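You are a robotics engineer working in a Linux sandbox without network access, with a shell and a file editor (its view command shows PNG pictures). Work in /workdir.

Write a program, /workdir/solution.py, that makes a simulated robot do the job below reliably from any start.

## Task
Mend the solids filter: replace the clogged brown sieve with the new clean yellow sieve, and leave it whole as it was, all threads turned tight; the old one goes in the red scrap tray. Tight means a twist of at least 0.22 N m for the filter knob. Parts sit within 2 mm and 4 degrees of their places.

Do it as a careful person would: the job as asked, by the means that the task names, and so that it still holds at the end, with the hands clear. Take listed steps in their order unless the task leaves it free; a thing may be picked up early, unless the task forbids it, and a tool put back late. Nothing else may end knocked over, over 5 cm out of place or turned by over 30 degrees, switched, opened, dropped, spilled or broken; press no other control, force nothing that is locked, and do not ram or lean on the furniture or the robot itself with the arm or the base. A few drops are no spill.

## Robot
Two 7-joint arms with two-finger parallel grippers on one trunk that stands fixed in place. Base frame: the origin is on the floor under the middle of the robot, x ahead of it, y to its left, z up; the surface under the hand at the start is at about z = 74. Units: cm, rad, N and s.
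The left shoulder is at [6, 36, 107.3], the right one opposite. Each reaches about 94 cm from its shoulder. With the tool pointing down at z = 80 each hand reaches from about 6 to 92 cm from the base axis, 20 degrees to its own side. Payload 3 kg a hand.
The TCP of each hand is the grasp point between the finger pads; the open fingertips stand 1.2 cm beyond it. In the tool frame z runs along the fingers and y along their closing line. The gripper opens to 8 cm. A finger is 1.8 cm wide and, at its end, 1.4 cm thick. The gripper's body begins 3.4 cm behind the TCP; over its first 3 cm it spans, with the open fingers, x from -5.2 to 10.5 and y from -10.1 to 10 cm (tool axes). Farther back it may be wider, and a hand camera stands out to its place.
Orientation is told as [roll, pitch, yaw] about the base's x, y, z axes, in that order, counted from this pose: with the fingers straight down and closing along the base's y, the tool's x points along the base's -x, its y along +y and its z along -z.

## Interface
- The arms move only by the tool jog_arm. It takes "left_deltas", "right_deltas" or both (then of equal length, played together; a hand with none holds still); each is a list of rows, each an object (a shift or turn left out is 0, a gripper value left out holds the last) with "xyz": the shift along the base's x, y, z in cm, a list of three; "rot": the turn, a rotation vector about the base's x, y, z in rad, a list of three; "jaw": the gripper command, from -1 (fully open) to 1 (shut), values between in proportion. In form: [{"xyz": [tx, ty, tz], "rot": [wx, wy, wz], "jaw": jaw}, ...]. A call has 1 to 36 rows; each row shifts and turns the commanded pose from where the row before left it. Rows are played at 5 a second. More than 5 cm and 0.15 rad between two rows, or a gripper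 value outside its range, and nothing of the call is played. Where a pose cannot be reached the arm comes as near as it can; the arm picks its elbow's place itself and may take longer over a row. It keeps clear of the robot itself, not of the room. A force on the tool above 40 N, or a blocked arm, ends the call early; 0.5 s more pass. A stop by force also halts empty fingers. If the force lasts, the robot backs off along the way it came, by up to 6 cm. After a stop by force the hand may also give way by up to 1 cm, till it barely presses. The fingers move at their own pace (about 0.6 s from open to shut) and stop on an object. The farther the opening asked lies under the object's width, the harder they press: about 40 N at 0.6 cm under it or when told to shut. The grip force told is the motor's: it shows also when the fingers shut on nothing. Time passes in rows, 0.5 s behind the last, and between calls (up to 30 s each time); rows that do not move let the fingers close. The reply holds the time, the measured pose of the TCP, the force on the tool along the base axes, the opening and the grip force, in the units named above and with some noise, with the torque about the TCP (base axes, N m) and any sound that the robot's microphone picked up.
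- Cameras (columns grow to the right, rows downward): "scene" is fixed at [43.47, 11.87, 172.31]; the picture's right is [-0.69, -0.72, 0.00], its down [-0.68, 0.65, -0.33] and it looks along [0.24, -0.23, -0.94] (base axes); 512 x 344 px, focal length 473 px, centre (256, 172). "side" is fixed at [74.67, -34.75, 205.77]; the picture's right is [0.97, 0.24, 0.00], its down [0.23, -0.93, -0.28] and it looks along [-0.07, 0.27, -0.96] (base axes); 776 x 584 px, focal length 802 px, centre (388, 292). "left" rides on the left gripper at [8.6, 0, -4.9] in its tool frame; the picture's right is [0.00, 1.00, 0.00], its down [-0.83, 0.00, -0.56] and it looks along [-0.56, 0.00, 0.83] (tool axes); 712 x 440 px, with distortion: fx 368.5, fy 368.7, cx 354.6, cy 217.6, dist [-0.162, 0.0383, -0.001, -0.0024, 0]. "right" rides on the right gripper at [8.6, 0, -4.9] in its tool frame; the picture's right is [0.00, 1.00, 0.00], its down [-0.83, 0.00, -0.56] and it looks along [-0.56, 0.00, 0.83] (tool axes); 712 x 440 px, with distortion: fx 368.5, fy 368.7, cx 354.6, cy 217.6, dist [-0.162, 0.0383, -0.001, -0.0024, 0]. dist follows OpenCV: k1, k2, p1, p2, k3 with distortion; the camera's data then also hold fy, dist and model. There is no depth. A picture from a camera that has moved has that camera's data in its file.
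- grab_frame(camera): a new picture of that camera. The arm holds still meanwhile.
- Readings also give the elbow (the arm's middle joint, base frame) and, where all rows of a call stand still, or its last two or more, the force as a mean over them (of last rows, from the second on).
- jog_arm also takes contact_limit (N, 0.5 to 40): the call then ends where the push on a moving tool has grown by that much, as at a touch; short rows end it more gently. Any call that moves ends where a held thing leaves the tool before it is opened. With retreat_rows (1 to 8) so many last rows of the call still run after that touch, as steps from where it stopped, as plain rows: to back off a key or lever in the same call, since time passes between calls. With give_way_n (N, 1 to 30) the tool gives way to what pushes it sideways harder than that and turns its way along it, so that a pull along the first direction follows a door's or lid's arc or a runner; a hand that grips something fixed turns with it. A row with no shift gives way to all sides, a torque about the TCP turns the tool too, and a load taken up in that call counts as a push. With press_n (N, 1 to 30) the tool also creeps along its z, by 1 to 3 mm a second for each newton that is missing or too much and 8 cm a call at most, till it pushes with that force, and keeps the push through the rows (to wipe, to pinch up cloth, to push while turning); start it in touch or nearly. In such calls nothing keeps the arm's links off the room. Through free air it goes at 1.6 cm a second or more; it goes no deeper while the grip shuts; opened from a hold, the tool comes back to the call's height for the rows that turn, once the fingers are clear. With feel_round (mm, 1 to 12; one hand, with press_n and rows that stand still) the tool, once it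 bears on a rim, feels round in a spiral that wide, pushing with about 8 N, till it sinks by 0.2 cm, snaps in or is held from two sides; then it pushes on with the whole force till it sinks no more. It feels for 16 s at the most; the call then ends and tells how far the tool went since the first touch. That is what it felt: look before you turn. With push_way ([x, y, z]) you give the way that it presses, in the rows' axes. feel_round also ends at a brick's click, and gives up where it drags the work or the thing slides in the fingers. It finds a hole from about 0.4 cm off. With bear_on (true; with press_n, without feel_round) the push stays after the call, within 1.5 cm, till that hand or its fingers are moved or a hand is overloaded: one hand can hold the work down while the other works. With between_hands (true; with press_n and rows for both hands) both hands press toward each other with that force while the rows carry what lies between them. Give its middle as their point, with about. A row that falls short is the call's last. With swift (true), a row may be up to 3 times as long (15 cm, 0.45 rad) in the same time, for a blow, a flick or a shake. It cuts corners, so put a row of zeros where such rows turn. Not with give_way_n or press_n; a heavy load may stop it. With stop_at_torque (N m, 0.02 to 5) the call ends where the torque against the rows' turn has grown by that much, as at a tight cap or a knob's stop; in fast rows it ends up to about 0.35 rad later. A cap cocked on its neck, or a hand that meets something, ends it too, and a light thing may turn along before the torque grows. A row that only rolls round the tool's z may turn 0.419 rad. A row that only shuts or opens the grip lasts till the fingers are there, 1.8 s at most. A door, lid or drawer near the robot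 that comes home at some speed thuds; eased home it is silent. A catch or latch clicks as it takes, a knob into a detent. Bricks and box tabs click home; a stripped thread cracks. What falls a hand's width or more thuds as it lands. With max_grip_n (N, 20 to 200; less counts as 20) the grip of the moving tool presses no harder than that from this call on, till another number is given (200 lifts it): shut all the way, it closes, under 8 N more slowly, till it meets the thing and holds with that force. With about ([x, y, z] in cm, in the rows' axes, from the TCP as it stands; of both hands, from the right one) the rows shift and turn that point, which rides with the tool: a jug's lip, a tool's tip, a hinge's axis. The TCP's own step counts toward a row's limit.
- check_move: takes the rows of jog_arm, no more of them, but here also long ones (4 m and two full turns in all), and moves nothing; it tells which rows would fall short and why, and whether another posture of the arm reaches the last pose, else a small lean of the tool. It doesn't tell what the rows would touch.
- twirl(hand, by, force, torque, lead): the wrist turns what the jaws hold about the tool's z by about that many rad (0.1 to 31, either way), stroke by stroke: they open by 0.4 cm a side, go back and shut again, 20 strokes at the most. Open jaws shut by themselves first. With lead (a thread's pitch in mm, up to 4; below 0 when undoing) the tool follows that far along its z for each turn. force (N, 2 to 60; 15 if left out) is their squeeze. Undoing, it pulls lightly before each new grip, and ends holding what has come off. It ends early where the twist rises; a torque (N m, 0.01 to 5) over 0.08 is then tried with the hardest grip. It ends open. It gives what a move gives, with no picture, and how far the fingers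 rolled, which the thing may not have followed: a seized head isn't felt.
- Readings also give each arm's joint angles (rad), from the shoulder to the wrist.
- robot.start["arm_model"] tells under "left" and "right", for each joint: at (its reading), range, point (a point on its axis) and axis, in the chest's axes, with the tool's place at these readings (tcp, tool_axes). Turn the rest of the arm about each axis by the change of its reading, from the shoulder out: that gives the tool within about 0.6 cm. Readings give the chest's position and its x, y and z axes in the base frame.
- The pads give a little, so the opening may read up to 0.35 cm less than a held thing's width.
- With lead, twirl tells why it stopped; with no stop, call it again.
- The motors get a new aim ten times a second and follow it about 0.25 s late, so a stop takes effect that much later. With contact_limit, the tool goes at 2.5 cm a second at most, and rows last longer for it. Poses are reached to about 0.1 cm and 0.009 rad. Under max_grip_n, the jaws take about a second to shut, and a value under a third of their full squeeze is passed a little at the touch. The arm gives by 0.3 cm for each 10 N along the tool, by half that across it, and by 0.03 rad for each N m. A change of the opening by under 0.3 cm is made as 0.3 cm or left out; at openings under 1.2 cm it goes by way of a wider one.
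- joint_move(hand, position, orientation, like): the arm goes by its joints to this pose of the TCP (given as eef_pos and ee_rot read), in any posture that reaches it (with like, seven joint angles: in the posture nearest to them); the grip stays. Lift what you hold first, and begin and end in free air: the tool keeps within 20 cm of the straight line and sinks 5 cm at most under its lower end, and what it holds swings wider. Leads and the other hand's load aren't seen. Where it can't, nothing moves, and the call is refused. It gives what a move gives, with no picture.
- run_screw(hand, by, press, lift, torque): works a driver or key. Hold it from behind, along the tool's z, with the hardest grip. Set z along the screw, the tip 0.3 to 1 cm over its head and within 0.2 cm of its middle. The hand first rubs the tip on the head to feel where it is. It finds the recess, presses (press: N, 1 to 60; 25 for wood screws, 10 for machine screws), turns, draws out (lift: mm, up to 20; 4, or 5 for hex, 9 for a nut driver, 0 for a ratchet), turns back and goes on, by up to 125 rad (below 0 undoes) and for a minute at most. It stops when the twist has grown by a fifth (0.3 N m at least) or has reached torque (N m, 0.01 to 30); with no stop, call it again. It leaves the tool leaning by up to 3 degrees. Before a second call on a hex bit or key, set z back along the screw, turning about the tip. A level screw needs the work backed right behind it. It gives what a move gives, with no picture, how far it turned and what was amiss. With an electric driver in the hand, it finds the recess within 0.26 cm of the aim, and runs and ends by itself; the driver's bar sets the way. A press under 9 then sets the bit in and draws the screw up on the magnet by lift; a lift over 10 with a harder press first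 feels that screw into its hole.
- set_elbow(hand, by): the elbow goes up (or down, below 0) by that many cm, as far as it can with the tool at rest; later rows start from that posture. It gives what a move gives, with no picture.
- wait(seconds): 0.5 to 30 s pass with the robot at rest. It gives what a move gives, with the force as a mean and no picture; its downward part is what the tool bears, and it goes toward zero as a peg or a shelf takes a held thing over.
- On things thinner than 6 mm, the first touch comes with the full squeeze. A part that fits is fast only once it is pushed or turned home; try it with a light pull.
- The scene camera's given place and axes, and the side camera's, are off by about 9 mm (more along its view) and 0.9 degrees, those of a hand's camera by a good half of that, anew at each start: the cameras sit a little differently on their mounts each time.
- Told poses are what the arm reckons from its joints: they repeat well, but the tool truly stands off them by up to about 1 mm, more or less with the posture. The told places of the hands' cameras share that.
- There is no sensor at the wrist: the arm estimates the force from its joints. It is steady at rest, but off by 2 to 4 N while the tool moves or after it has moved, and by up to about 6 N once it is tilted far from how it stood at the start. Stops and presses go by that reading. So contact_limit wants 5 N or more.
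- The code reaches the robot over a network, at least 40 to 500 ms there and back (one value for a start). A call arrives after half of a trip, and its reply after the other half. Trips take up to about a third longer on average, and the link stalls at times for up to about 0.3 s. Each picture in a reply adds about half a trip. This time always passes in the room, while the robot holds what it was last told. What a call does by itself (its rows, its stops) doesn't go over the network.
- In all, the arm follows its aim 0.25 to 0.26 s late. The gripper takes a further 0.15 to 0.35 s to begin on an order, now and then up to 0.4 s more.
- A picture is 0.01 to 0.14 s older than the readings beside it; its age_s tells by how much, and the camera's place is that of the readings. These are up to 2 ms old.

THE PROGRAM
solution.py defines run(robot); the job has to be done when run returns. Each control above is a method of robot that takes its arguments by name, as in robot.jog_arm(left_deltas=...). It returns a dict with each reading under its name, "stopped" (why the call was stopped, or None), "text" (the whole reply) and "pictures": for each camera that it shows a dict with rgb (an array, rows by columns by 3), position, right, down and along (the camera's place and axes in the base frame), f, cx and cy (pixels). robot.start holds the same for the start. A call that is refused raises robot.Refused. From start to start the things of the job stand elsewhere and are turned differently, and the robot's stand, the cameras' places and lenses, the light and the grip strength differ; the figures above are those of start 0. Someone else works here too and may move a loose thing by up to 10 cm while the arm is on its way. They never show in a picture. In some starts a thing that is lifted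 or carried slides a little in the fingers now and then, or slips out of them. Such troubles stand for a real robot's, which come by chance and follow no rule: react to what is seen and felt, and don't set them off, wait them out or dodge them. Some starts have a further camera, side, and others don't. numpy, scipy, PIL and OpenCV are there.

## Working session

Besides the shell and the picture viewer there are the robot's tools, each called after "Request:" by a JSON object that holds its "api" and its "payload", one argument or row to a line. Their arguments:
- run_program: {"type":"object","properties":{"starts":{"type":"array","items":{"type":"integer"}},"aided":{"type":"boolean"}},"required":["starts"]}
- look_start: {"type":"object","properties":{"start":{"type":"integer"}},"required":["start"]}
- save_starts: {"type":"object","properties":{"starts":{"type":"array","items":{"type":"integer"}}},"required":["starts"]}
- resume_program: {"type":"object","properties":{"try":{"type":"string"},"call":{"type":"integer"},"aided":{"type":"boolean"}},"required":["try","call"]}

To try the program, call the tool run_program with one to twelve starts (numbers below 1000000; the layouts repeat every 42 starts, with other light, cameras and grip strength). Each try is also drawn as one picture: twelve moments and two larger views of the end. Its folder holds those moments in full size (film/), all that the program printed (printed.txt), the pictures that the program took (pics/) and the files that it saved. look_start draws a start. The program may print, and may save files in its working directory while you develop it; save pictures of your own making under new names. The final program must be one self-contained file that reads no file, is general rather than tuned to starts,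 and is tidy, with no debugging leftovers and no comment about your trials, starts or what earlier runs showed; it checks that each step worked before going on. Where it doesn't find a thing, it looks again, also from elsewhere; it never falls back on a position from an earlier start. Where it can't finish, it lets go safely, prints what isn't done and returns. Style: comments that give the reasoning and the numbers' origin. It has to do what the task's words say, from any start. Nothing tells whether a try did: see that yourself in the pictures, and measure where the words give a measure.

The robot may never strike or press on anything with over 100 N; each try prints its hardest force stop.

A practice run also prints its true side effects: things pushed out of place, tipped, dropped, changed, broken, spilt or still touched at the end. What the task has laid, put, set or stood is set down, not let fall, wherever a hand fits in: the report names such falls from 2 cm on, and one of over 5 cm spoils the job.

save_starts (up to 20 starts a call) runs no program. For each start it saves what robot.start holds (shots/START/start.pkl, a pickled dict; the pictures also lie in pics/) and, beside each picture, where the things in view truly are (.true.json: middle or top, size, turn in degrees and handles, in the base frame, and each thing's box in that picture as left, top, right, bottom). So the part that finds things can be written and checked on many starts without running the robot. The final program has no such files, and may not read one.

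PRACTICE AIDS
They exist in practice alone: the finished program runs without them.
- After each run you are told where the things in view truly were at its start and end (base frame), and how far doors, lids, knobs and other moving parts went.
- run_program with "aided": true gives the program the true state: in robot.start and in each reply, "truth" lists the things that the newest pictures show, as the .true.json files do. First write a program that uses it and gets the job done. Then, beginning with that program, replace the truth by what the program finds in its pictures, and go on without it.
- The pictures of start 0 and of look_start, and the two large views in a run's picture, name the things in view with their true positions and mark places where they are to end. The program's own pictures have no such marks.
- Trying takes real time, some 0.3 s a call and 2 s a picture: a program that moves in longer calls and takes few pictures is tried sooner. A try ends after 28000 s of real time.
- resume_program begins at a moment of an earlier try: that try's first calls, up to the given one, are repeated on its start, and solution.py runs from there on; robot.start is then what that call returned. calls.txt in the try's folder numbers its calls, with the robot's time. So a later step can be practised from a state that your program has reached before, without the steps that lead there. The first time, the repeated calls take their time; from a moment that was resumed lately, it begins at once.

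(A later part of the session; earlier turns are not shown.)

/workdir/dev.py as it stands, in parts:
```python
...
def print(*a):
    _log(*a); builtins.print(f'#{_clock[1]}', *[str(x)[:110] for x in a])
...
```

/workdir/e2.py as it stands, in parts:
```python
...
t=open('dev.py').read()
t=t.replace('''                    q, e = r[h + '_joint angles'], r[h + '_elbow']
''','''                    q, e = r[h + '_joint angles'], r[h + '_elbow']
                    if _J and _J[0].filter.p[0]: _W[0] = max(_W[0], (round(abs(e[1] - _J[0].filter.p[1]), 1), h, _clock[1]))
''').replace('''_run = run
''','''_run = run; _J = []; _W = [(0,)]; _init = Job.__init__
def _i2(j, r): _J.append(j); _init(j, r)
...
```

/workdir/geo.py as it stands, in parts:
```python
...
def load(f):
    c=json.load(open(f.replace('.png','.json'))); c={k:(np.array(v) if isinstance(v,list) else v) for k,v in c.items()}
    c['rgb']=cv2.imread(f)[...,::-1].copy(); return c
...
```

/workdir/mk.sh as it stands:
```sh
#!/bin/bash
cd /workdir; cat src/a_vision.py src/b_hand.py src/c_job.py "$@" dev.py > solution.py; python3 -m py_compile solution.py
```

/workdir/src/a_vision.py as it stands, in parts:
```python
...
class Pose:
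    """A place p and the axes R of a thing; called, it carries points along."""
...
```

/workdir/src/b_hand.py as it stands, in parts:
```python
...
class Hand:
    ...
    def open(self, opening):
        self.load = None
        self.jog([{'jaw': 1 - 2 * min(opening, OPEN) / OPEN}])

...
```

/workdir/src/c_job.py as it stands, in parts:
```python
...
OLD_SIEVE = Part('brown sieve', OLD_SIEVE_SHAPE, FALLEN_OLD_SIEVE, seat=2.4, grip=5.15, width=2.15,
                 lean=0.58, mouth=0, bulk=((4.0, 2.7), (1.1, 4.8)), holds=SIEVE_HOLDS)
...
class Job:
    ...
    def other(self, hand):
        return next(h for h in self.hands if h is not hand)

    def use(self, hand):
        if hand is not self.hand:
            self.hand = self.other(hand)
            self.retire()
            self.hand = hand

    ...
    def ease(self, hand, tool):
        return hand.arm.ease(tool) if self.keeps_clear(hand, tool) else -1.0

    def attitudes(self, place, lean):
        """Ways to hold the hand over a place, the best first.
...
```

```bash
cd /workdir && cat > src/d_relay.py <<'EOF'


# ======== practice only: the farther hand takes each part first ========
_done = set()
def _wrong_hand(name):
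    f = getattr(Job, name)
    def g(job, part):
        if (name, part.name) in _done or (name == 'take_off_rod' and part is not OLD_SIEVE):
            return f(job, part)
        _done.add((name, part.name))
        good = job.nearer_hand
        bad = job.other(good)
        place = job.places[part.name].p if name == 'take_loose' else job.filter.p
        job.use(bad)
        R = job.attitudes(place, part.lean)[0]
        if not bad.calibrated or job.ease(bad, Pose((*place[:2], job.board + 3), R)) < 0.3:
            job.use(good)
            return f(job, part)
        print('PRACTICE: wrong hand', bad.name, 'takes', part.name)
        good.calibrated = False
        try:
            return f(job, part)
        finally:
            good.calibrated = True
    setattr(Job, name, g)
_wrong_hand('take_loose'); _wrong_hand('take_off_rod')
EOF
./mk.sh src/d_relay.py; python3 - <<'EOF'
import json,glob
import numpy as np
for s in range(42):
    fs=glob.glob(f'/workdir/shots/{s}/pics/*scene*.true.json')
    if not fs: continue
    d=json.load(open(fs[0])); d=d if isinstance(d,list) else d.get('things',d)
    print(s,[(t['name'][:8],np.round(t.get('centre',t.get('middle',[0,0]))[:2],0).tolist()) for t in d if any(k in t['name'] for k in ('yellow','knob'))])
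EOF
```

```text
0 [('clean ye', [58.0, 18.0]), ('filter k', [68.0, -2.0])]
1 [('clean ye', [53.0, 15.0]), ('filter k', [63.0, -2.0])]
2 [('clean ye', [76.0, 30.0]), ('filter k', [78.0, -2.0])]
3 [('clean ye', [74.0, 5.0]), ('filter k', [78.0, -12.0])]
4 [('clean ye', [85.0, 27.0]), ('filter k', [78.0, 4.0])]
5 [('clean ye', [70.0, 23.0]), ('filter k', [73.0, 4.0])]
6 [('clean ye', [53.0, 20.0]), ('filter k', [63.0, 4.0])]
7 [('clean ye', [67.0, 16.0]), ('filter k', [78.0, -6.0])]
8 [('clean ye', [83.0, 28.0]), ('filter k', [78.0, 4.0])]
9 [('clean ye', [58.0, 19.0]), ('filter k', [68.0, 4.0])]
10 [('clean ye', [80.0, 16.0]), ('filter k', [78.0, -6.0])]
11 [('clean ye', [56.0, 7.0]), ('filter k', [68.0, -6.0])]
12 [('clean ye', [65.0, 19.0]), ('filter k', [63.0, -6.0])]
13 [('clean ye', [69.0, 30.0]), ('filter k', [68.0, -2.0])]
14 [('clean ye', [67.0, 19.0]), ('filter k', [78.0, -2.0])]
15 [('clean ye', [73.0, 12.0]), ('filter k', [78.0, -6.0])]
16 [('clean ye', [62.0, 12.0]), ('filter k', [68.0, -6.0])]
17 [('clean ye', [67.0, 20.0]), ('filter k', [68.0, -12.0])]
18 [('clean ye', [84.0, 24.0]), ('filter k', [78.0, -2.0])]
19 [('clean ye', [77.0, 31.0]), ('filter k', [78.0, -2.0])]
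20 [('clean ye', [51.0, 24.0]), ('filter k', [63.0, 4.0])]
21 [('clean ye', [68.0, 13.0]), ('filter k', [68.0, -12.0])]
22 [('clean ye', [75.0, 12.0]), ('filter k', [73.0, -12.0])]
23 [('clean ye', [70.0, 36.0]), ('filter k', [73.0, 4.0])]
24 [('clean ye', [73.0, 27.0]), ('filter k', [78.0, -2.0])]
25 [('clean ye', [79.0, 29.0]), ('filter k', [78.0, 4.0])]
26 [('clean ye', [59.0, 29.0]), ('filter k', [68.0, -2.0])]
27 [('clean ye', [58.0, 30.0]), ('filter k', [68.0, 4.0])]
28 [('clean ye', [79.0, 22.0]), ('filter k', [78.0, -2.0])]
29 [('clean ye', [63.0, 12.0]), ('filter k', [73.0, -6.0])]
30 [('clean ye', [63.0, 21.0]), ('filter k', [68.0, 4.0])]
31 [('clean ye', [77.0, 16.0]), ('filter k', [73.0, -6.0])]
32 [('clean ye', [70.0, 31.0]), ('filter k', [68.0, 4.0])]
33 [('clean ye', [51.0, 19.0]), ('filter k', [63.0, -2.0])]
34 [('clean ye', [80.0, 24.0]), ('filter k', [78.0, -6.0])]
35 [('clean ye', [65.0, 33.0]), ('filter k', [68.0, 4.0])]
36 [('clean ye', [66.0, 22.0]), ('filter k', [68.0, -6.0])]
37 [('clean ye', [80.0, 19.0]), ('filter k', [78.0, -6.0])]
38 [('clean ye', [62.0, 20.0]), ('filter k', [73.0, 4.0])]
39 [('clean ye', [65.0, 15.0]), ('filter k', [73.0, -6.0])]
40 [('clean ye', [63.0, 22.0]), ('filter k', [73.0, -6.0])]
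41 [('clean ye', [79.0, 28.0]), ('filter k', [78.0, 4.0])]
```

Request:
{"api": "run_program", "payload": {
  "starts": [3,14,41,22,7,38,11,8],
  "aided": true
}}

```text
start 3: the program ran to its end; ended at 896 s after 532 calls; force stops 0; side effects: none; picture: runs/033_start3/film.png
truly, at the start (base frame, cm): clean yellow sieve middle [74.3, 4.9, 77.4], turned -147.0 degrees; blue baffle middle [78.1, -11.5, 83.1], turned -90.0 degrees; clear filter lid middle [78.1, -11.5, 84.5], turned -90.0 degrees; filter knob middle [78.1, -11.5, 87.0], turned -90.0 degrees; clogged brown sieve middle [78.1, -11.5, 79.8], turned -90.0 degrees; filter scrap top [75.6, -35.0, 75.4], turned -90.0 degrees; red scrap tray middle [75.6, -35.0, 76.5], turned -90.0 degrees
truly, at the end (base frame, cm): clean yellow sieve middle [78.1, -11.5, 79.8], turned -74.0 degrees; blue baffle middle [78.1, -11.5, 83.1], turned -89.0 degrees; clear filter lid middle [78.1, -11.5, 84.5], turned -91.0 degrees; filter knob middle [78.1, -11.5, 87.0], turned 62.0 degrees; clogged brown sieve middle [75.6, -35.0, 77.8], turned 10.0 degrees; filter scrap top [75.6, -35.0, 75.4], turned -90.0 degrees; waiting room door middle [-0.1, 58.2, 104.2], turned to 0.0 degrees (shut 0.0, open 100.0)
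truly, parts that move: waiting room door turns from 0 (shut) to 100 (open) degrees: 0 at the start, 0 to 0 on the way, 0 at the end
#181 PRACTICE: wrong hand left takes brown sieve
#218 PRACTICE: wrong hand left takes brown sieve
#290 PRACTICE: wrong hand left takes yellow sieve
#331 PRACTICE: wrong hand left takes baffle
#393 PRACTICE: wrong hand left takes lid
#454 PRACTICE: wrong hand left takes knob
#532 The filter is mended.
#532 real s 1341 sim s 896.4 elbow (np.float64(52.3), 'left', 290)

start 14: the program ran to its end; ended at 926 s after 528 calls; force stops 0; side effects: none; picture: runs/033_start14/film.png
truly, at the start (base frame, cm): clean yellow sieve middle [66.9, 19.0, 77.4], turned -11.0 degrees; blue baffle middle [78.1, -1.5, 83.1], turned -90.0 degrees; clear filter lid middle [78.1, -1.5, 84.5], turned -90.0 degrees; filter knob middle [78.1, -1.5, 87.0], turned -90.0 degrees; clogged brown sieve middle [78.1, -1.5, 79.8], turned -90.0 degrees; filter scrap top [75.6, -25.0, 75.4], turned -90.0 degrees; red scrap tray middle [75.6, -25.0, 76.5], turned -90.0 degrees; solids filter bowl middle [78.1, -1.5, 81.2], turned -90.0 degrees
truly, at the end (base frame, cm): clean yellow sieve middle [78.0, -1.6, 79.8], turned -24.0 degrees; blue baffle middle [78.1, -1.5, 83.1], turned -91.0 degrees; clear filter lid middle [78.1, -1.5, 84.5], turned -89.0 degrees; filter knob middle [78.1, -1.5, 87.0], turned 178.0 degrees; clogged brown sieve middle [75.6, -25.0, 77.8], turned 140.0 degrees; filter scrap top [75.6, -25.0, 75.4], turned -90.0 degrees
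#163 PRACTICE: wrong hand left takes brown sieve
#196 PRACTICE: wrong hand left takes brown sieve
#270 PRACTICE: wrong hand left takes yellow sieve
#307 PRACTICE: wrong hand left takes baffle
#370 PRACTICE: wrong hand left takes lid
#446 PRACTICE: wrong hand left takes knob
#528 The filter is mended.
#528 real s 1345 sim s 926.3 elbow (np.float64(42.1), 'left', 528)

start 41: the program ran to its end; ended at 1200 s after 613 calls; force stops 0; side effects: none; picture: runs/033_start41/film.png
truly, at the start (base frame, cm): clean yellow sieve middle [79.2, 27.6, 77.4], turned 28.0 degrees; blue baffle middle [78.1, 3.5, 83.1], turned -90.0 degrees; clear filter lid middle [78.1, 3.5, 84.5], turned -90.0 degrees; filter knob middle [78.1, 3.5, 87.0], turned -90.0 degrees; clogged brown sieve middle [78.1, 3.5, 79.8], turned -90.0 degrees; filter scrap top [75.6, -20.0, 75.4], turned -90.0 degrees; red scrap tray middle [75.6, -20.0, 76.5], turned -90.0 degrees; solids filter bowl middle [78.1, 3.5, 81.2], turned -90.0 degrees
truly, at the end (base frame, cm): clean yellow sieve middle [78.1, 3.4, 79.8], turned 10.0 degrees; blue baffle middle [78.2, 3.5, 83.1], turned -91.0 degrees; clear filter lid middle [78.0, 3.5, 84.5], turned -93.0 degrees; filter knob middle [78.1, 3.5, 87.0], turned -136.0 degrees; clogged brown sieve middle [75.6, -20.0, 77.8], turned -46.0 degrees; filter scrap top [75.6, -20.0, 75.4], turned -90.0 degrees
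#184 PRACTICE: wrong hand left takes brown sieve
#217 PRACTICE: wrong hand left takes brown sieve
#266 Setback: the brown sieve has slipped out of the fingers.
#307 Setback: the brown sieve has slipped out of the fingers.
#406 PRACTICE: wrong hand right takes baffle
#470 PRACTICE: wrong hand right takes lid
#531 PRACTICE: wrong hand right takes knob
#613 The filter is mended.
#613 real s 1680 sim s 1200.2 elbow (np.float64(44.0), 'right', 613)

start 22: the program ran to its end; ended at 1040 s after 577 calls; force stops 0; side effects: none; picture: runs/033_start22/film.png
truly, at the start (base frame, cm): clean yellow sieve middle [74.7, 12.3, 77.4], turned -175.0 degrees; blue baffle middle [73.1, -11.5, 83.1], turned -90.0 degrees; clear filter lid middle [73.1, -11.5, 84.5], turned -90.0 degrees; filter knob middle [73.1, -11.5, 87.0], turned -90.0 degrees; clogged brown sieve middle [73.1, -11.5, 79.8], turned -90.0 degrees; filter scrap top [70.6, -35.0, 75.4], turned -90.0 degrees; red scrap tray middle [70.6, -35.0, 76.5], turned -90.0 degrees
truly, at the end (base frame, cm): clean yellow sieve middle [73.1, -11.5, 79.8], turned 153.0 degrees; blue baffle middle [73.1, -11.5, 83.1], turned -90.0 degrees; clear filter lid middle [73.1, -11.5, 84.5], turned -91.0 degrees; filter knob middle [73.1, -11.5, 87.0], turned 46.0 degrees; clogged brown sieve middle [70.7, -35.1, 77.8], turned 132.0 degrees; filter scrap top [70.6, -35.0, 75.4], turned -90.0 degrees
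#118 Setback: the knob has slipped out of the fingers.
#182 Setback: the baffle has slipped out of the fingers.
#219 PRACTICE: wrong hand left takes brown sieve
#255 PRACTICE: wrong hand left takes brown sieve
#327 PRACTICE: wrong hand left takes yellow sieve
#366 PRACTICE: wrong hand left takes baffle
#430 PRACTICE: wrong hand left takes lid
#491 PRACTICE: wrong hand left takes knob
#577 The filter is mended.
#577 real s 1563 sim s 1040.2 elbow (np.float64(52.1), 'left', 577)

start 7: the program ran to its end; ended at 901 s after 557 calls; force stops 0; side effects: none; picture: runs/033_start7/film.png
truly, at the start (base frame, cm): clean yellow sieve middle [66.8, 15.9, 77.4], turned 82.0 degrees; blue baffle middle [78.1, -6.5, 83.1], turned -90.0 degrees; clear filter lid middle [78.1, -6.5, 84.5], turned -90.0 degrees; filter knob middle [78.1, -6.5, 87.0], turned -90.0 degrees; clogged brown sieve middle [78.1, -6.5, 79.8], turned -90.0 degrees; filter scrap top [75.6, -30.0, 75.4], turned -90.0 degrees; red scrap tray middle [75.6, -30.0, 76.5], turned -90.0 degrees
truly, at the end (base frame, cm): clean yellow sieve middle [78.1, -6.5, 79.8], turned 53.0 degrees; blue baffle middle [78.1, -6.5, 83.1], turned -90.0 degrees; clear filter lid middle [78.1, -6.5, 84.5], turned -89.0 degrees; filter knob middle [78.1, -6.5, 87.0], turned 3.0 degrees; clogged brown sieve middle [75.6, -30.1, 77.8], turned 126.0 degrees; filter scrap top [75.6, -30.0, 75.4], turned -90.0 degrees
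#185 PRACTICE: wrong hand left takes brown sieve
#222 PRACTICE: wrong hand left takes brown sieve
#309 PRACTICE: wrong hand left takes yellow sieve
#346 PRACTICE: wrong hand left takes baffle
#411 PRACTICE: wrong hand left takes lid
#471 PRACTICE: wrong hand left takes knob
#557 The filter is mended.
#557 real s 1450 sim s 901.0 elbow (np.float64(47.2), 'left', 281)

start 38: the program ran to its end; ended at 714 s after 414 calls; force stops 0; side effects: none; picture: runs/033_start38/film.png
truly, at the start (base frame, cm): clean yellow sieve middle [61.9, 20.2, 77.4], turned 64.0 degrees; blue baffle middle [73.1, 3.5, 83.1], turned -90.0 degrees; clear filter lid middle [73.1, 3.5, 84.5], turned -90.0 degrees; filter knob middle [73.1, 3.5, 87.0], turned -90.0 degrees; clogged brown sieve middle [73.1, 3.5, 79.8], turned -90.0 degrees; filter scrap top [70.6, -20.0, 75.4], turned -90.0 degrees; red scrap tray middle [70.6, -20.0, 76.5], turned -90.0 degrees; solids filter bowl middle [73.1, 3.5, 81.2], turned -90.0 degrees; work board middle [76.1, 3.5, 74.8], turned -90.0 degrees
truly, at the end (base frame, cm): clean yellow sieve middle [73.1, 3.5, 79.8], turned -70.0 degrees; blue baffle middle [73.1, 3.5, 83.1], turned -91.0 degrees; clear filter lid middle [73.1, 3.5, 84.5], turned -91.0 degrees; filter knob middle [73.1, 3.5, 87.0], turned 104.0 degrees; clogged brown sieve middle [70.6, -20.2, 77.8], turned -134.0 degrees; filter scrap top [70.6, -20.0, 75.4], turned -90.0 degrees
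#209 PRACTICE: wrong hand left takes brown sieve
#245 PRACTICE: wrong hand right takes yellow sieve
#282 PRACTICE: wrong hand right takes baffle
#316 PRACTICE: wrong hand right takes lid
#353 PRACTICE: wrong hand right takes knob
#414 The filter is mended.
#414 real s 1111 sim s 713.8 elbow (np.float64(44.6), 'right', 219)

start 11: the program ran to its end; ended at 828 s after 435 calls; force stops 1, the hardest at 40 N; side effects: none; picture: runs/033_start11/film.png
truly, at the start (base frame, cm): clean yellow sieve middle [55.7, 6.9, 77.4], turned 103.0 degrees; blue baffle middle [68.1, -6.5, 83.1], turned -90.0 degrees; clear filter lid middle [68.1, -6.5, 84.5], turned -90.0 degrees; filter knob middle [68.1, -6.5, 87.0], turned -90.0 degrees; clogged brown sieve middle [68.1, -6.5, 79.8], turned -90.0 degrees; filter scrap top [65.6, -30.0, 75.4], turned -90.0 degrees; solids filter bowl middle [68.1, -6.5, 81.2], turned -90.0 degrees; red scrap tray middle [65.6, -30.0, 76.5], turned -90.0 degrees; work board middle [71.1, -6.5, 74.8], turned -90.0 degrees
truly, at the end (base frame, cm): clean yellow sieve middle [68.1, -6.5, 79.8], turned 84.0 degrees; blue baffle middle [68.2, -6.5, 83.1], turned -91.0 degrees; clear filter lid middle [68.1, -6.6, 84.5], turned -91.0 degrees; filter knob middle [68.1, -6.5, 87.0], turned -90.0 degrees; clogged brown sieve middle [65.7, -30.1, 77.8], turned -162.0 degrees; filter scrap top [65.6, -30.0, 75.4], turned -90.0 degrees
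#199 PRACTICE: wrong hand left takes brown sieve
#235 PRACTICE: wrong hand left takes yellow sieve
#308 PRACTICE: wrong hand left takes lid
#342 PRACTICE: wrong hand left takes knob
#365 Setback: the knob is not between the fingers.
#435 The filter is mended.
#435 real s 1275 sim s 827.5 elbow (np.float64(47.2), 'left', 340)

start 8: the program ran to its end; ended at 910 s after 545 calls; force stops 0; side effects: none; picture: runs/033_start8/film.png
truly, at the start (base frame, cm): clean yellow sieve middle [83.3, 27.5, 77.4], turned -71.0 degrees; blue baffle middle [78.1, 3.5, 83.1], turned -90.0 degrees; clear filter lid middle [78.1, 3.5, 84.5], turned -90.0 degrees; filter knob middle [78.1, 3.5, 87.0], turned -90.0 degrees; clogged brown sieve middle [78.1, 3.5, 79.8], turned -90.0 degrees; filter scrap top [75.6, -20.0, 75.4], turned -90.0 degrees; red scrap tray middle [75.6, -20.0, 76.5], turned -90.0 degrees; solids filter bowl middle [78.1, 3.5, 81.2], turned -90.0 degrees
truly, at the end (base frame, cm): clean yellow sieve middle [78.1, 3.4, 79.8], turned -90.0 degrees; blue baffle middle [78.1, 3.5, 83.1], turned -91.0 degrees; clear filter lid middle [78.1, 3.5, 84.5], turned -87.0 degrees; filter knob middle [78.1, 3.5, 87.0], turned -141.0 degrees; clogged brown sieve middle [75.6, -20.0, 77.8], turned -54.0 degrees; filter scrap top [75.6, -20.0, 75.4], turned -90.0 degrees
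#185 PRACTICE: wrong hand left takes brown sieve
#218 PRACTICE: wrong hand left takes brown sieve
#341 PRACTICE: wrong hand right takes baffle
#404 PRACTICE: wrong hand right takes lid
#464 PRACTICE: wrong hand right takes knob
#545 The filter is mended.
#545 real s 1342 sim s 909.8 elbow (np.float64(44.1), 'right', 545)
```

```bash
cd /workdir && awk '{s=$0; n=$2; sub("#","",n); if (n+0>=338 && n+0<=400) print}' runs/033_start11/log.txt | cut -c1-300 | head -90; grep -n "passed its\|leant\|stopped" runs/033_start11/log.txt | cut -c1-300 | head
```

```text
 502.5 #338       TRUE clear filter lid [68.2, -6.6, 84.5] -89.0 0
 502.5 #338    search view338 bowl with its lid [68.14 -6.52 74.94] 0.80 0.02 -> <[68.2  -6.54 74.96] y0.000 t0.000> s0.77 
 502.5 #338    search view338 lid [68.2  -6.54 82.84] 0.30 0.30 -> <[68.17 -6.57 82.86] y0.000 t0.000> s0.87 
 502.5 #338   seated view338 lid -> <[68.17 -6.57 82.86] y0.000 t0.000> 
 502.5 #338  > retire
 507.8 #340   swing_to <[ 31.01  30.58 110.3 ] y0.000 t3.142> -> True | at [30.97, 30.58, 110.29] [-0.004, 0.004, -0.002] F[-0.1, 1.4, -0.7] T[0.02, 0.17, 0.04] w7.95
 508.7 #341  > take_loose knob
 508.7 #341   > retire
 509.6 #342   PRACTICE: wrong hand left takes knob
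 509.6 #342   > locate knob 0
 512.4 #344    swing_to <[45.72  5.49 94.24] y0.000 t3.142> -> True | at [45.77, 5.46, 94.26] [0.003, -0.002, -0.002] F[-0.2, 0.1, 0.0] T[-0.02, 0.1, 0.09] w7.95
 514.6 #347     search view347 knob [46.62  5.49 73.94] 12.80 0.40 -> <[46.64  5.5  73.95] y0.023 t0.000> s1.00 
 514.6 #347    find_in view347 knob [46.62  5.49 73.94] 12.80 -> <[46.64  5.5  73.94] y0.023 t0.000> 
 518.5 #351      TRUE filter knob [46.2, 13.6, 74.8] -72.0 0
 518.5 #351    search view351 knob [46.64  5.5  73.94] 1.50 0.40 -> <[47.76  5.91 73.9 ] y0.000 t0.000> s0.10 
 518.5 #351    search view351 knob [46.64  5.5  74.94] 1.50 0.40 -> <[46.24  5.6  74.96] y0.080 t0.000> s0.07 
 518.5 #351   find_in view351 knob [46.64  5.5  73.94] 1.50 -> None 
 518.5 #351   > locate knob 0
 521.7 #355     search view355 knob [46.64  5.5  73.94] 12.80 0.40 -> <[46.18 13.63 73.95] y0.055 t0.000> s1.00 
 521.7 #355    find_in view355 knob [46.64  5.5  73.94] 12.80 -> <[46.18 13.63 73.94] y0.055 t0.000> 
 525.0 #358   swing_to <[46.18 13.63 94.24] y0.000 t3.142> -> True | at [46.23, 13.68, 94.27] [0.002, 0.001, 0.0] F[0.3, 1.0, 1.9] T[0.04, 0.19, -0.09] w7.95
 527.6 #361    search view361 knob [46.18 13.63 73.94] 1.50 0.40 -> <[46.33 13.61 73.9 ] y0.047 t0.000> s0.72 
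 527.6 #361   find_in view361 knob [46.18 13.63 73.94] 1.50 -> <[46.27 13.61 73.94] y0.048 t0.000> 
 530.1 #363    line_up <[46.27 13.61 78.76] y0.000 t3.142> 0.07 -> None | at [46.26, 13.66, 78.81] [-0.002, 0.0, -0.002] F[-1.2, -0.6, -0.9] T[0.2, -0.02, -0.12] w6.15
 533.2 #364    feel [ 0.    0.   -3.57] 0.30 7 -> False | at [46.25, 13.64, 75.24] [0.0, 0.0, -0.002] F[-0.9, 0.3, 3.5] T[0.19, 0.08, -0.02] w6.15
 534.4 #365     !! jog_arm ['stopped in row 1 (left hand): the force on the tool passed its limit at 40 N (the readings are from after the stop); the commanded pose is now the measured one']
 534.4 #365    shut -> None | at [46.26, 13.6, 75.28] [-0.002, -0.004, 0.005] F[-1.0, 0.1, -0.1] T[0.17, 0.0, -0.05] w4.76
 534.4 #365  Setback: the knob is not between the fingers.
 534.4 #365  > back_off
 543.3 #367   feel [ 0.    0.   18.96] 0.50 20 -> False | at [46.22, 13.67, 94.23] [-0.002, -0.004, 0.005] F[-1.1, -0.2, 0.1] T[0.14, 0.03, -0.04] w4.76
 543.3 #367  > find_again
 543.3 #367   > locate_fallen knob
 543.3 #367    > retire
 545.8 #368     swing_to <[ 31.01  30.58 110.3 ] y0.000 t3.142> -> True | at [31.01, 30.56, 110.29] [-0.002, -0.004, 0.005] F[-1.1, 0.1, -0.5] T[0.06, -0.05, 0.08] w4.76
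 549.9 #371    swing_to <[49.18  5.65 94.24] y-1.211 t2.562> -> True | at [49.16, 5.71, 94.22] [0.002, 0.581, -1.208] F[-1.2, -0.4, 1.1] T[0.01, -0.08, -0.13] w8.0
 552.0 #374       TRUE filter knob [46.2, 13.6, 74.8] -71.0 0
 552.0 #374    search_fallen [view374] knob 5889x[46.2 13.6 75.7] 0.30 -> <[46.28 13.56 74.35] y2.394 t0.023> s0.95 
 573.3 #381     swing_to <[46.26  7.56 94.24] y0.000 t3.142> -> True | at [46.24, 7.54, 94.22] [-0.003, -0.002, 0.002] F[-0.3, 0.0, -0.2] T[-0.05, -0.13, 0.09] w8.0
 575.6 #384     search_fallen [view378,view384] knob 1634x[46.3 13.6 75.2] 0.30 -> <[46.18 13.6  73.93] y2.262 t0.036> s0.87 
 575.6 #384    inspect knob [46.26 13.56 75.15] 0.30 -> <[46.18 13.6  73.93] y2.262 t0.036> 
 575.6 #384  > take_loose knob
 575.6 #384   > locate knob 0
 586.8 #387    swing_to <[45.28 13.6  94.24] y0.000 t3.142> -> True | at [45.34, 13.6, 94.23] [0.002, 0.002, -0.002] F[-1.6, -0.3, 0.1] T[0.0, -0.41, 0.08] w8.0
 588.9 #390     search view390 knob [46.18 13.6  73.94] 12.80 0.40 -> <[46.19 13.64 73.96] y0.068 t0.000> s1.00 
 588.9 #390    find_in view390 knob [46.18 13.6  73.93] 12.80 -> <[46.19 13.64 73.94] y0.067 t0.000> 
 592.5 #394    search view394 knob [46.19 13.64 73.94] 1.50 0.40 -> <[46.27 13.6  73.91] y0.065 t0.000> s0.93 
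 592.5 #394   find_in view394 knob [46.19 13.64 73.94] 1.50 -> <[46.25 13.6  73.94] y0.063 t0.000> 
 593.8 #395    line_up <[46.25 13.6  78.75] y0.000 t3.142> 0.07 -> None | at [46.23, 13.6, 78.75] [0.002, 0.002, 0.0] F[-0.9, 0.3, -0.9] T[-0.05, -0.11, 0.08] w6.21
 596.9 #396    feel [ 0.    0.   -3.51] 0.30 7 -> False | at [46.24, 13.66, 75.27] [0.002, 0.002, 0.0] F[-2.1, -1.1, 0.3] T[0.14, -0.17, 0.05] w6.21
 598.2 #397    shut -> None | at [46.25, 13.66, 75.27] [0.002, 0.002, 0.005] F[-1.5, -1.1, 0.3] T[0.19, -0.13, 0.09] w3.74
 598.2 #397   close_on knob <[46.25 13.6  73.94] y0.063 t0.000> <[46.25 13.6  75.24] y0.000 t3.142> -> None 
 599.5 #398  > fit_on
 599.5 #398   > thread_on [[-1.  0.  0.] [ 0.  1.  0.] [ 0.  0. -1.]]
278: 534.4 #365     !! jog_arm ['stopped in row 1 (left hand): the force on the tool passed its limit at 40 N (the readings are from after the stop); the commanded pose is now the measured one']
332: 800.0 #423   !! twirl ['fingers rolled: 4.555', 'strokes: 4', 'stopped: the twist at the wrist rose to the torque asked for']
334: 813.9 #425   !! twirl ['fingers rolled: 0.017', 'strokes: 2', 'stopped: the twist at the wrist rose to the torque asked for']
```

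```bash
cd /workdir && cat src/a_vision.py
```

```text
"""Change the sieve of the solids filter.

The filter is a stack on a threaded rod: sieve, baffle, lid, knob. It is taken
apart from the top, the brown sieve is set into the scrap tray, the yellow one
goes onto the rod, and the stack is built up again and screwed tight.

Everything is found in the hand cameras' pictures by fitting the edges of the
parts. Each step is checked by sight or feel. A part that is moved or slips out
of the fingers is looked for and picked up again, whichever way up it lies.

Lengths are in cm, angles in rad, forces in N.
"""
import copy
import math
from collections import namedtuple

import cv2
import numpy as np
from scipy.spatial import KDTree
from scipy.spatial.transform import Rotation

UP = np.array([0.0, 0.0, 1.0])


class Setback(Exception):
    """A step did not go as it should."""


class DeadEnd(Setback):
    """A setback that trying again will hardly mend."""


# --------------------------------------------------------------------- poses

def turn(vector):
    return Rotation.from_rotvec(vector).as_matrix()


def turn_vector(matrix):
    return Rotation.from_matrix(matrix).as_rotvec()


def wrap(angle, period=2 * math.pi):
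    return (angle + period / 2) % period - period / 2


def apart(a, b):
    """Distance as seen from above."""
    return math.hypot(a[0] - b[0], a[1] - b[1])


class Pose:
    """A place p and the axes R of a thing; called, it carries points along."""

    def __init__(self, p, R=np.eye(3)):
        self.p, self.R = np.array(p, float), R

    def __call__(self, points):
        return points @ self.R.T + self.p

    def __matmul__(self, other):
        return Pose(self(other.p), self.R @ other.R)

    def inverse(self):
        return Pose(-self.p @ self.R, self.R.T)

    def nudged(self, step):
        return Pose(self.p + step[:3], turn(step[3:]) @ self.R)

    @property
    def yaw(self):
        return math.atan2(self.R[1, 0] - self.R[0, 1], self.R[0, 0] + self.R[1, 1])

    @property
    def tilt(self):
        return math.acos(np.clip(self.R[2, 2], -1, 1))


def upright(p, yaw=0.0):
    return Pose(p, turn(yaw * UP))


# -------------------------------------------------------------------- shapes
# An edge has a hue: the mix of red, green and blue that is stronger on its
# inner side than on its outer one. Bare metal mirrors its surroundings, so its
# edges may go either way.

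LIGHT = np.array([1.0, 1.0, 1.0]) / 3
DARK = -LIGHT
YELLOW = np.array([0.5, 0.5, -1.0])
BROWN = np.array([0.0, 1.0, -1.0])
BLUE = np.array([-1.0, 0.0, 1.0])
CYAN = np.array([0.0, 0.5, 0.5])
RED = np.array([1.0, -0.5, -0.5])
EITHER = np.zeros(3)

# Some edges only stand out on the side that faces the camera, or away from it.
# That is said for a view from above; from below the sides change places.
NEAR, FAR, ALL = 1, -1, 0


def ring(radius, z, hue, side=ALL, lobes=0, depth=0.0):
    """Points, tangents, outward normals, hues and sides of a level circle."""
    count = 96 if lobes else int(np.clip(24 * radius, 18, 72))
    angle = np.arange(count) * 2 * math.pi / count
    out = np.stack([np.cos(angle), np.sin(angle), np.zeros(count)], 1)
    r = (radius + depth * np.cos(lobes * angle))[:, None]
    along = np.cross(UP, out) - out * (depth * lobes * np.sin(lobes * angle))[:, None] / r
    return out * r + z * UP, along, out, np.tile(hue, (count, 1)), np.full(count, side)


def bar(start, end, out, hue, side=ALL, count=8):
    """The same for a straight edge."""
    along = np.subtract(end, start) / math.dist(start, end)
    rows = [np.tile(np.asarray(v, float), (count, 1)) for v in (along, out, hue)]
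    return np.linspace(start, end, count), *rows, np.full(count, side)


def copies(edge, *matrices):
    """A straight edge, turned or mirrored by each of the matrices."""
    return [(*(v @ m.T for v in edge[:3]), *edge[3:]) for m in matrices]


class Shape:
    """The edges of a thing, with its foot at the origin.

    solids are tubes (inner radius, outer radius, bottom, top) that hide what
    lies behind them; period is the turn after which it looks the same again.
    """

    def __init__(self, name, edges, solids=(), period=0.0):
        self.name, self.solids, self.period = name, solids, period
        self.at, self.along, self.out, self.hue, self.side = map(np.concatenate, zip(*edges))

    def seen_from(self, eye):
        """Which edge points show from a place given in the shape's own axes."""
        sight = eye - self.at
        shown = self.side * np.sum(sight * self.out, 1) * sight[:, 2] >= 0
        sight /= np.linalg.norm(sight, axis=1, keepdims=True)
        ray = self.at[:, None] + sight[:, None] * np.arange(0.15, 12, 0.1)[:, None]
        r, z = np.hypot(ray[..., 0], ray[..., 1]), ray[..., 2]
        for inner, outer, bottom, top in self.solids:
            shown &= ~((r > inner) & (r < outer) & (z > bottom) & (z < top)).any(1)
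        return shown


# The sizes below were measured on the parts, in close views from several sides.
ROD_TOP = 12.5  # above the filter's foot
QUARTERS = [turn(k * math.pi / 2 * UP) for k in range(4)]
BOWL_SOLIDS = [(4.4, 4.8, 0, 8.35), (0, 0.5, 0, ROD_TOP)]
BOWL_RIM = ring(5.02, 8.38, DARK, FAR)
THROUGH_LID = [BOWL_RIM, ring(5.16, 8.5, LIGHT, NEAR), ring(3.08, 7.5, -BLUE),
               ring(1.48, 9.77, -BLUE, NEAR)]
BOSS_SOLID = (0, 1.45, 9.8, 11.17)


def knob_outline(foot):
    return [ring(1.93, foot + 1.6, DARK, FAR, 12, 0.048),
            ring(1.93, foot + 0.59, DARK, NEAR, 12, 0.048)]


def spoke_edges(side):
    y = 0.4 * side
    return copies(bar((1.5, y, 0.26), (2.8, y, 0.26), (0, side, 0), BLUE), *QUARTERS)


def sieve(name, hue, outside):
    return Shape(name,
                 [ring(3.99, 2.62, outside), ring(3.67, 2.62, DARK), ring(1.09, 4.8, hue),
                  ring(0.43, 4.8, -hue), ring(3.98, 0.14, outside, NEAR)],
                 [(3.72, 3.96, 0, 2.58), (0.5, 1.06, 0, 4.77)])


# The open bowl shows its rim with the black sealing ring in it.
OPEN_BOWL = Shape('open bowl',
                  [BOWL_RIM, ring(4.8, 8.53, DARK, NEAR), ring(4.55, 8.53, LIGHT),
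                   ring(4.28, 8.38, DARK)], BOWL_SOLIDS)
LIDDED_BOWL = Shape('bowl with its lid', THROUGH_LID + [ring(1.48, 11.2, EITHER)],
                    BOWL_SOLIDS + [BOSS_SOLID])
WHOLE_FILTER = Shape('filter', THROUGH_LID + knob_outline(11.19),
                     BOWL_SOLIDS + [BOSS_SOLID, (0, 1.85, 11.85, 12.76)], math.pi / 6)
CLOSED_BOWL = Shape('filter with its knob anywhere on the rod', THROUGH_LID,
                    BOWL_SOLIDS + [BOSS_SOLID, (0, 2.0, 11.2, 14.0)])
KNOB_SHAPE = Shape('knob', knob_outline(0) + [ring(0.41, 1.6, DARK)],
                   [(0.5, 1.7, 0.62, 1.57)], math.pi / 6)
LID_EDGES = [ring(5.16, 0.67, CYAN, NEAR), ring(1.475, 3.3, EITHER),
             ring(1.475, 1.85, EITHER, NEAR), ring(0.44, 3.3, DARK)]
LID_SHAPE = Shape('lid', LID_EDGES + [ring(5.16, 1.5, CYAN, FAR)], [(0.5, 1.45, 1.88, 3.27)])
BAFFLE_SHAPE = Shape('baffle',
                     [ring(4.08, 0.29, BLUE, FAR), ring(4.08, 0.22, BLUE, NEAR),
                      ring(3.08, 0.26, -BLUE), ring(1.18, 1.8, CYAN), ring(0.435, 1.8, -CYAN)]
                     + spoke_edges(1) + spoke_edges(-1),
                     [(0.5, 1.15, 0, 1.77)], math.pi / 2)
NEW_SIEVE_SHAPE = sieve('yellow sieve', YELLOW, YELLOW)
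OLD_SIEVE_SHAPE = sieve('brown sieve', LIGHT, EITHER)


def drum(radius, bottom, top, hue):
    return [ring(radius, top, hue, FAR), ring(radius, bottom, hue, NEAR)]


def fallen_sieve(name, hue):
    return Shape(name,
                 drum(3.98, 0.05, 2.62, hue) + [ring(3.67, 2.62, DARK), ring(1.09, 4.8, EITHER),
                                                ring(0.43, 4.8, DARK), ring(0.47, 0, DARK)],
                 [(3.72, 3.93, 0.1, 2.58), (0.5, 1.06, 0.1, 4.77), (0, 3.93, 0.06, 0.3)])


# A part that has fallen may show any side. These shapes leave out lobes and spokes.
FALLEN_KNOB = Shape('knob',
                    drum(1.93, 0.59, 1.6, DARK)
                    + [ring(1.2, 0, EITHER), ring(0.41, 1.6, DARK), ring(0.43, 0, DARK)],
                    [(0, 1.85, 0.62, 1.57), (0, 1.15, 0.03, 0.62)])
FALLEN_LID = Shape('lid',
                   drum(5.16, 0.62, 1.5, CYAN) + [ring(4.55, 1.65, CYAN), ring(3.78, 0.05, -CYAN)]
                   + [ring(1.475, z, EITHER) for z in (1.8, 3.3)]
                   + [ring(0.44, z, DARK) for z in (1.8, 3.3)],
                   [(0, 1.45, 1.83, 3.27)])
FALLEN_BAFFLE = Shape('baffle',
                      drum(4.08, 0.05, 0.29, BLUE)
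                      + [ring(3.08, 0.15, -BLUE), ring(1.18, 1.8, CYAN),
                         ring(0.435, 1.8, -CYAN), ring(0.435, 0, -CYAN)],
                      [(0, 1.15, 0.03, 1.77)])
FALLEN_NEW_SIEVE = fallen_sieve('yellow sieve', YELLOW)
FALLEN_OLD_SIEVE = fallen_sieve('brown sieve', BROWN)

TRAY = Shape('scrap tray',
             [edge for z, side in ((2.9, FAR), (0.3, NEAR)) for edge in
              copies(bar((6.5, -6, z), (6.5, 6, z), (1, 0, 0), RED, side, 20), *QUARTERS[::2])
              + copies(bar((-5, 7.5, z), (5, 7.5, z), (0, 1, 0), RED, side, 20), *QUARTERS[::2])],
             period=math.pi)

BOTH_FINGERS = np.eye(3), np.diag([1.0, -1.0, 1.0])


def pads(opening):
    """The outline of the dark finger pads that faces the camera, in tool axes."""
    y = opening / 2
    edges = [bar((0.85, y + 0.3, 0.958), (0.85, y + 0.85, 0.958), (0, 0, 1), DARK),
             bar((0.87, y + 0.945, 0.9), (0.9, y + 0.941, -0.3), (0, 1, 0), DARK),
             bar((0.6, y + 0.818, -0.6), (-0.6, y + 0.818, -0.6), (0, 1, 0), DARK),
             bar((-0.9, y + 0.3, -0.557), (-0.9, y + 0.8, -0.557), (-1, 0, 0), DARK)]
    return Shape('pads', [one for edge in edges for one in copies(edge, *BOTH_FINGERS)])


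def finger_blocks(opening):
    """Corners of blocks that enclose the fingers: pad, shank and root."""
    outlines = [[(-0.1, 1.3), (1.5, 1.3), (1.5, -0.75), (-0.1, -0.75)],
                [(0.7, -0.3), (1.5, -0.3), (2.8, -2.4), (1.2, -2.4)],
                [(0.0, -2.4), (2.8, -2.4), (2.8, -3.4), (0.0, -3.4)]]
    return [np.array([(x, opening / 2 + y, z) for x in (-1.05, 1.05) for y, z in outline]) @ mirror
            for outline in outlines for mirror in BOTH_FINGERS]


# -------------------------------------------------------------------- seeing

class View:
    """A hand camera's picture, with where the tool was when it was taken."""

    def __init__(self, picture, tool, opening, mount):
        self.lens = picture
        self.rgb = cv2.GaussianBlur(np.asarray(picture['rgb'], np.float32), (0, 0), 0.8)
        self.tool, self.opening, self.mount = tool, opening, mount
        self.blocks = [tool(block) for block in finger_blocks(opening)]

    @property
    def camera(self):
        return self.tool @ self.mount

    def project(self, points, mount=None):
        camera = self.tool @ (mount or self.mount)
        local = (points - camera.p) @ camera.R
        depth = np.maximum(local[..., 2], 0.1)
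        x, y = local[..., 0] / depth, local[..., 1] / depth
        k1, k2, p1, p2, k3 = self.lens['dist']
        r2 = x * x + y * y
        radial = 1 + r2 * (k1 + r2 * (k2 + r2 * k3))
        u = x * radial + 2 * p1 * x * y + p2 * (r2 + 2 * x * x)
        v = y * radial + 2 * p2 * x * y + p1 * (r2 + 2 * y * y)
        return np.stack([self.lens['f'] * u + self.lens['cx'],
                         self.lens['fy'] * v + self.lens['cy']], -1)

    def clear_pixels(self, fingers=False):
        """Where the room is seen: off the border, the fingers and what they hold."""
        clear = np.ones(self.rgb.shape[:2], np.uint8)
        for block in [] if fingers else self.blocks:
            corners = np.clip(self.project(block), -1e4, 1e4).astype(np.int32)
            cv2.fillConvexPoly(clear, cv2.convexHull(corners), 0)
        return cv2.erode(clear, np.ones((7, 7)), borderValue=0) > 0

    def only_red(self):
        """A copy that shows nothing but the outline of the largest red patch."""
        r, g, b = np.moveaxis(self.rgb, 2, 0)
        # Brown and yellow have more green than blue; red has not.
        red = ((r - g > 12 + 2 * np.abs(g - b)) & (r > 1.25 * g)).astype(np.uint8)
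        patches = cv2.findContours(red, cv2.RETR_EXTERNAL, cv2.CHAIN_APPROX_SIMPLE)[0]
        view = copy.copy(self)
        view.rgb = np.zeros_like(self.rgb)
        if patches:
            largest = max(patches, key=cv2.contourArea)
            cv2.fillConvexPoly(view.rgb, cv2.convexHull(largest), (100, 0, 0))
        view.rgb = cv2.GaussianBlur(view.rgb, (0, 0), 1.0)
        return view

    def outline(self, points, along, out):
        """Pixels of edge points, and the outward normals there."""
        pixel = self.project(points)
        normal = (self.project(points + 0.02 * along) - pixel)[..., ::-1] * (1, -1)
        outward = np.sum((self.project(points + 0.02 * out) - pixel) * normal, -1, keepdims=True)
        length = np.linalg.norm(normal, axis=-1, keepdims=True) + 1e-9
        return pixel, normal * np.sign(outward) / length


def pick_pixels(image, pixel):
    u = np.clip(pixel[..., 0] + 0.5, 0, image.shape[1] - 1).astype(int)
    v = np.clip(pixel[..., 1] + 0.5, 0, image.shape[0] - 1).astype(int)
    return image[v, u]


def grid(centre, radius, step):
    """Level places within a radius of the centre."""
    line = np.arange(-radius, radius + step / 2, step)
    offsets = np.array([(x, y, 0) for x in line for y in line])
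    return offsets[np.linalg.norm(offsets, axis=1) <= radius] + centre


def column(centre, radius, step, heights):
    """Such places at each of the heights above the centre."""
    return np.concatenate([grid(centre + z * UP, radius, step) for z in heights])


def scan(view, shape, places, turns, step, middle=None):
    """Score from -1 to 1 of the shape in each turn (rows) and place (columns).

    An edge point counts where the picture changes across it in the right hue
    and direction. Faint and strong edges count alike from about 8 grey levels
    on, so that a strong foreign edge cannot outweigh a whole faint outline.
    With a middle, the places are that point's, and the turns may show any side.
    """
    eye = view.camera.p
    pixels_per_step = step * view.lens['f'] / np.linalg.norm(places.mean(0) - eye)
    blur = max(1.0, 0.45 * pixels_per_step)
    smooth = cv2.GaussianBlur(view.rgb, (0, 0), blur)
    slope = np.stack(np.gradient(smooth, axis=(1, 0)), 2) * 2.5 * blur
    clear = view.clear_pixels(shape.name == 'pads')
    scores = []
    for R in turns:
        some, origin, side = np.arange(0, len(shape.at), 1 + len(shape.at) // 130), 0, shape.side
        if middle is not None:
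            some = np.flatnonzero(shape.seen_from(middle + (eye - places.mean(0)) @ R))
            some, origin, side = some[::1 + len(some) // 70], middle, 0 * side
        at, along, out = (v[some] @ R.T for v in (shape.at - origin, shape.along, shape.out))
        either = ~shape.hue[some].any(1)
        hue = np.where(either[:, None], LIGHT, shape.hue[some])
        for chunk in np.array_split(places, 1 + len(places) // 500):
            points = chunk[:, None] + at
            facing = side[some] * np.sum((eye - points) * out, -1) >= 0
            pixel, normal = view.outline(points, along, out)
            change = np.einsum('mnac,nc->mna', pick_pixels(slope, pixel), hue)
            agree = -np.sum(change * normal, -1) / np.sqrt(np.sum(change ** 2, -1) + 16)
            agree = np.where(either, np.abs(agree), agree) ** 3
            seen = facing & pick_pixels(clear, pixel)
            scores.append((agree * seen).sum(1) / np.maximum(seen.sum(1), 0.6 * facing.sum(1)))
    return np.concatenate(scores).reshape(len(turns), -1)


Match = namedtuple('Match', 'points pixel normal weight')


def match_edges(view, shape, pose, reach):
    """For each edge point that shows, the picture's best edge within reach pixels."""
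    points = pose(shape.at)
    pixel, normal = view.outline(points, shape.along @ pose.R.T, shape.out @ pose.R.T)
    shown = shape.seen_from(pose.inverse()(view.camera.p))
    shown &= pick_pixels(view.clear_pixels(shape.name == 'pads'), pixel)
    points, pixel, normal, hue = points[shown], pixel[shown], normal[shown], shape.hue[shown]
    if not shown.any():
        return Match(points, pixel, normal, np.zeros(0))

    # Colour profiles across the edge in half pixels, each five pixels broad.
    steps = np.arange(-reach - 1, reach + 1.1, 0.5)
    profile = 0
    for aside in range(-2, 3):
        middle = pixel + aside * normal[:, ::-1] * (1, -1)
        where = (middle[:, None] + steps[:, None] * normal[:, None]).astype(np.float32)
        profile = profile + cv2.remap(view.rgb, where, None, cv2.INTER_LINEAR,
                                      borderMode=cv2.BORDER_REPLICATE) / 5
    jump, steps = profile[:, :-4] - profile[:, 4:], steps[2:-2]
    strength = np.where(hue.any(1)[:, None], np.einsum('nsc,nc->ns', jump, hue),
                        np.linalg.norm(jump, axis=2) / math.sqrt(3))

    # The peak, preferring near ones, refined by a parabola through three samples.
    peak = np.argmax(strength * np.exp(-0.25 * (steps / reach) ** 2), 1)
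    inner = np.clip(peak, 1, len(steps) - 2)
    before, top, after = (strength[np.arange(len(peak)), inner + k] for k in (-1, 0, 1))
    bend = np.minimum(before - 2 * top + after, -1e-6)
    offset = steps[inner] + 0.5 * np.clip((before - after) / (2 * bend), -1, 1)
    # Grain makes steps of up to 3 grey levels; from 13 on an edge is beyond doubt.
    weight = np.where(peak == inner, np.clip((top - 3) / 10, 0, 1), 0)
    return Match(points, pixel + offset[:, None] * normal, normal, weight)


Fit = namedtuple('Fit', 'pose support')


def fit(views, shape, pose, spread, reaches=(6, 4, 3, 2, 2), mount_spread=None):
    """Move the shape onto the edges in the views (robust least squares).

    spread is how far each of the three shifts and three turns may be off
    beforehand. With mount_spread, the camera's seat on the hand is fitted
    along, held also by the finger pads, and is left in the views. The support
    is the share of edge points that end within a pixel of a real edge.
    """
    mount = views[0].mount
    spread = np.concatenate([spread, np.zeros(6) if mount_spread is None else mount_spread])
    free = np.flatnonzero(spread)
    state = np.zeros(12)
    for reach in reaches:
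        now = pose.nudged(state[:6])
        terms = [(view, match_edges(view, shape, now, reach), True) for view in views]
        if mount_spread is not None:
            terms += [(view, match_edges(view, pads(view.opening), view.tool, reach), False)
                      for view in views]
        weight = np.concatenate([found.weight for _, found, _ in terms])

        def misses(x):
            shift, seat = pose.nudged(x[:6]) @ now.inverse(), mount.nudged(x[6:])
            return np.concatenate([
                np.sum((view.project(shift(found.points) if moves else found.points, seat)
                        - found.pixel) * found.normal, 1) for view, found, moves in terms])

        for _ in range(3):
            miss = misses(state)
            slope = np.stack([misses(state + 1e-4 * np.eye(12)[k]) - miss for k in free], 1) / 1e-4
            weighted = slope.T * weight ** 2 / (1 + (4 * miss / reach) ** 2)
            prior = spread[free] ** -2.0
            state[free] -= np.linalg.solve(weighted @ slope + np.diag(prior),
                                           weighted @ miss + prior * state[free])
        if mount_spread is not None:
            for view in views:
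                view.mount = mount.nudged(state[6:])
    good = (np.abs(misses(state)) < 1) & (weight > 0.1)
    return Fit(pose.nudged(state[:6]), good.sum() / max(len(good), 0.25 * len(shape.at)))


def search(view, shape, centre, radius, slack=0.15):
    """The best fit of the shape standing upright within a radius of the centre.

    slack is how far the height of its foot may differ from the centre's.
    """
    step = 0.5 if shape is TRAY else 0.3 if radius > 15 else 0.2
    places = grid(centre, radius, step)
    if radius > 5:  # a wide search leaves out what is not in sight or, for the tray, not red
        pixel = view.project(places)
        likely = pick_pixels(view.rgb @ RED > 20 if shape is TRAY else view.clear_pixels(), pixel)
        places = places[likely] if likely.any() else places[:1]
    yaws = np.arange(0, shape.period or 1, min(shape.period / 6, 0.1) or 1)
    turns = [turn(yaw * UP) for yaw in yaws]
    # Only the tray's outline changes much with its turn.
    scores = scan(view, shape, places, turns if shape is TRAY else turns[:1], step).max(0)
    spread = 1, 1, slack, 0, 0, 0.2 * bool(shape.period)
    best = Fit(Pose(centre), 0.0)
    for _ in range(3):
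        place = places[np.argmax(scores)]
        scores[np.linalg.norm(places - place, axis=1) < 1.0] = -1
        yaw = yaws[np.argmax(scan(view, shape, place[None], turns, step))]
        found = fit([view], shape, upright(place, yaw), spread)
        best = max(best, found, key=lambda f: f.support)
    return best


def search_fallen(views, shape, middles, step):
    """The best fit of the shape in any attitude, with its middle near one of the places."""
    # 140 directions for its axis, 0.3 rad apart: each a golden angle on from the last.
    tilts = np.arccos(np.linspace(1, -1, 140))
    turns = [turn(2.4 * k * UP) @ turn((0, tilt, 0)) for k, tilt in enumerate(tilts)]
    middle = UP * shape.at[:, 2].max() / 2
    scores = sum(scan(view, shape, middles, turns, step, middle) for view in views)
    axes = np.array(turns)[..., 2]
    best = Fit(Pose(middles[0]), 0.0)
    for _ in range(8):
        k, at = np.unravel_index(np.argmax(scores), scores.shape)
        near = np.linalg.norm(middles - middles[at], axis=1) < 1.2
        scores[np.ix_(axes @ axes[k] > 0.8, near)] = -np.inf  # the next try is a different one
        start = Pose(middles[at] - turns[k] @ middle, turns[k])
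        found = fit(views, shape, start, (1, 1, 1, 0.2, 0.2, 0.2), (9, 6, 4, 3, 2, 2))
        best = max(best, found, key=lambda f: f.support)
    return best


def mount_by_pads(view):
    """The camera's seat, shifted to where the finger pads look as they do in the view."""
    shifts = column(np.zeros(3), 1.8, 0.12, np.arange(-2.2, 2.3, 0.14))
    scores = scan(view, pads(view.opening), view.tool(-shifts), [view.tool.R], 0.12)
    return Pose(view.mount.p + shifts[np.argmax(scores)], view.mount.R)


def is_bare(view, centre, radius):
    """Whether a patch of the table is in sight and free of edges."""
    pixel = view.project(grid(centre, radius, 0.08))
    seen = pick_pixels(view.clear_pixels(), pixel)
    smooth = cv2.GaussianBlur(view.rgb, (0, 0), 1.2)
    slope = np.hypot(*np.gradient(smooth, axis=(0, 1))).max(2)
    return seen.mean() > 0.5 and np.mean(pick_pixels(slope, pixel)[seen] > 3.5) < 0.01
```

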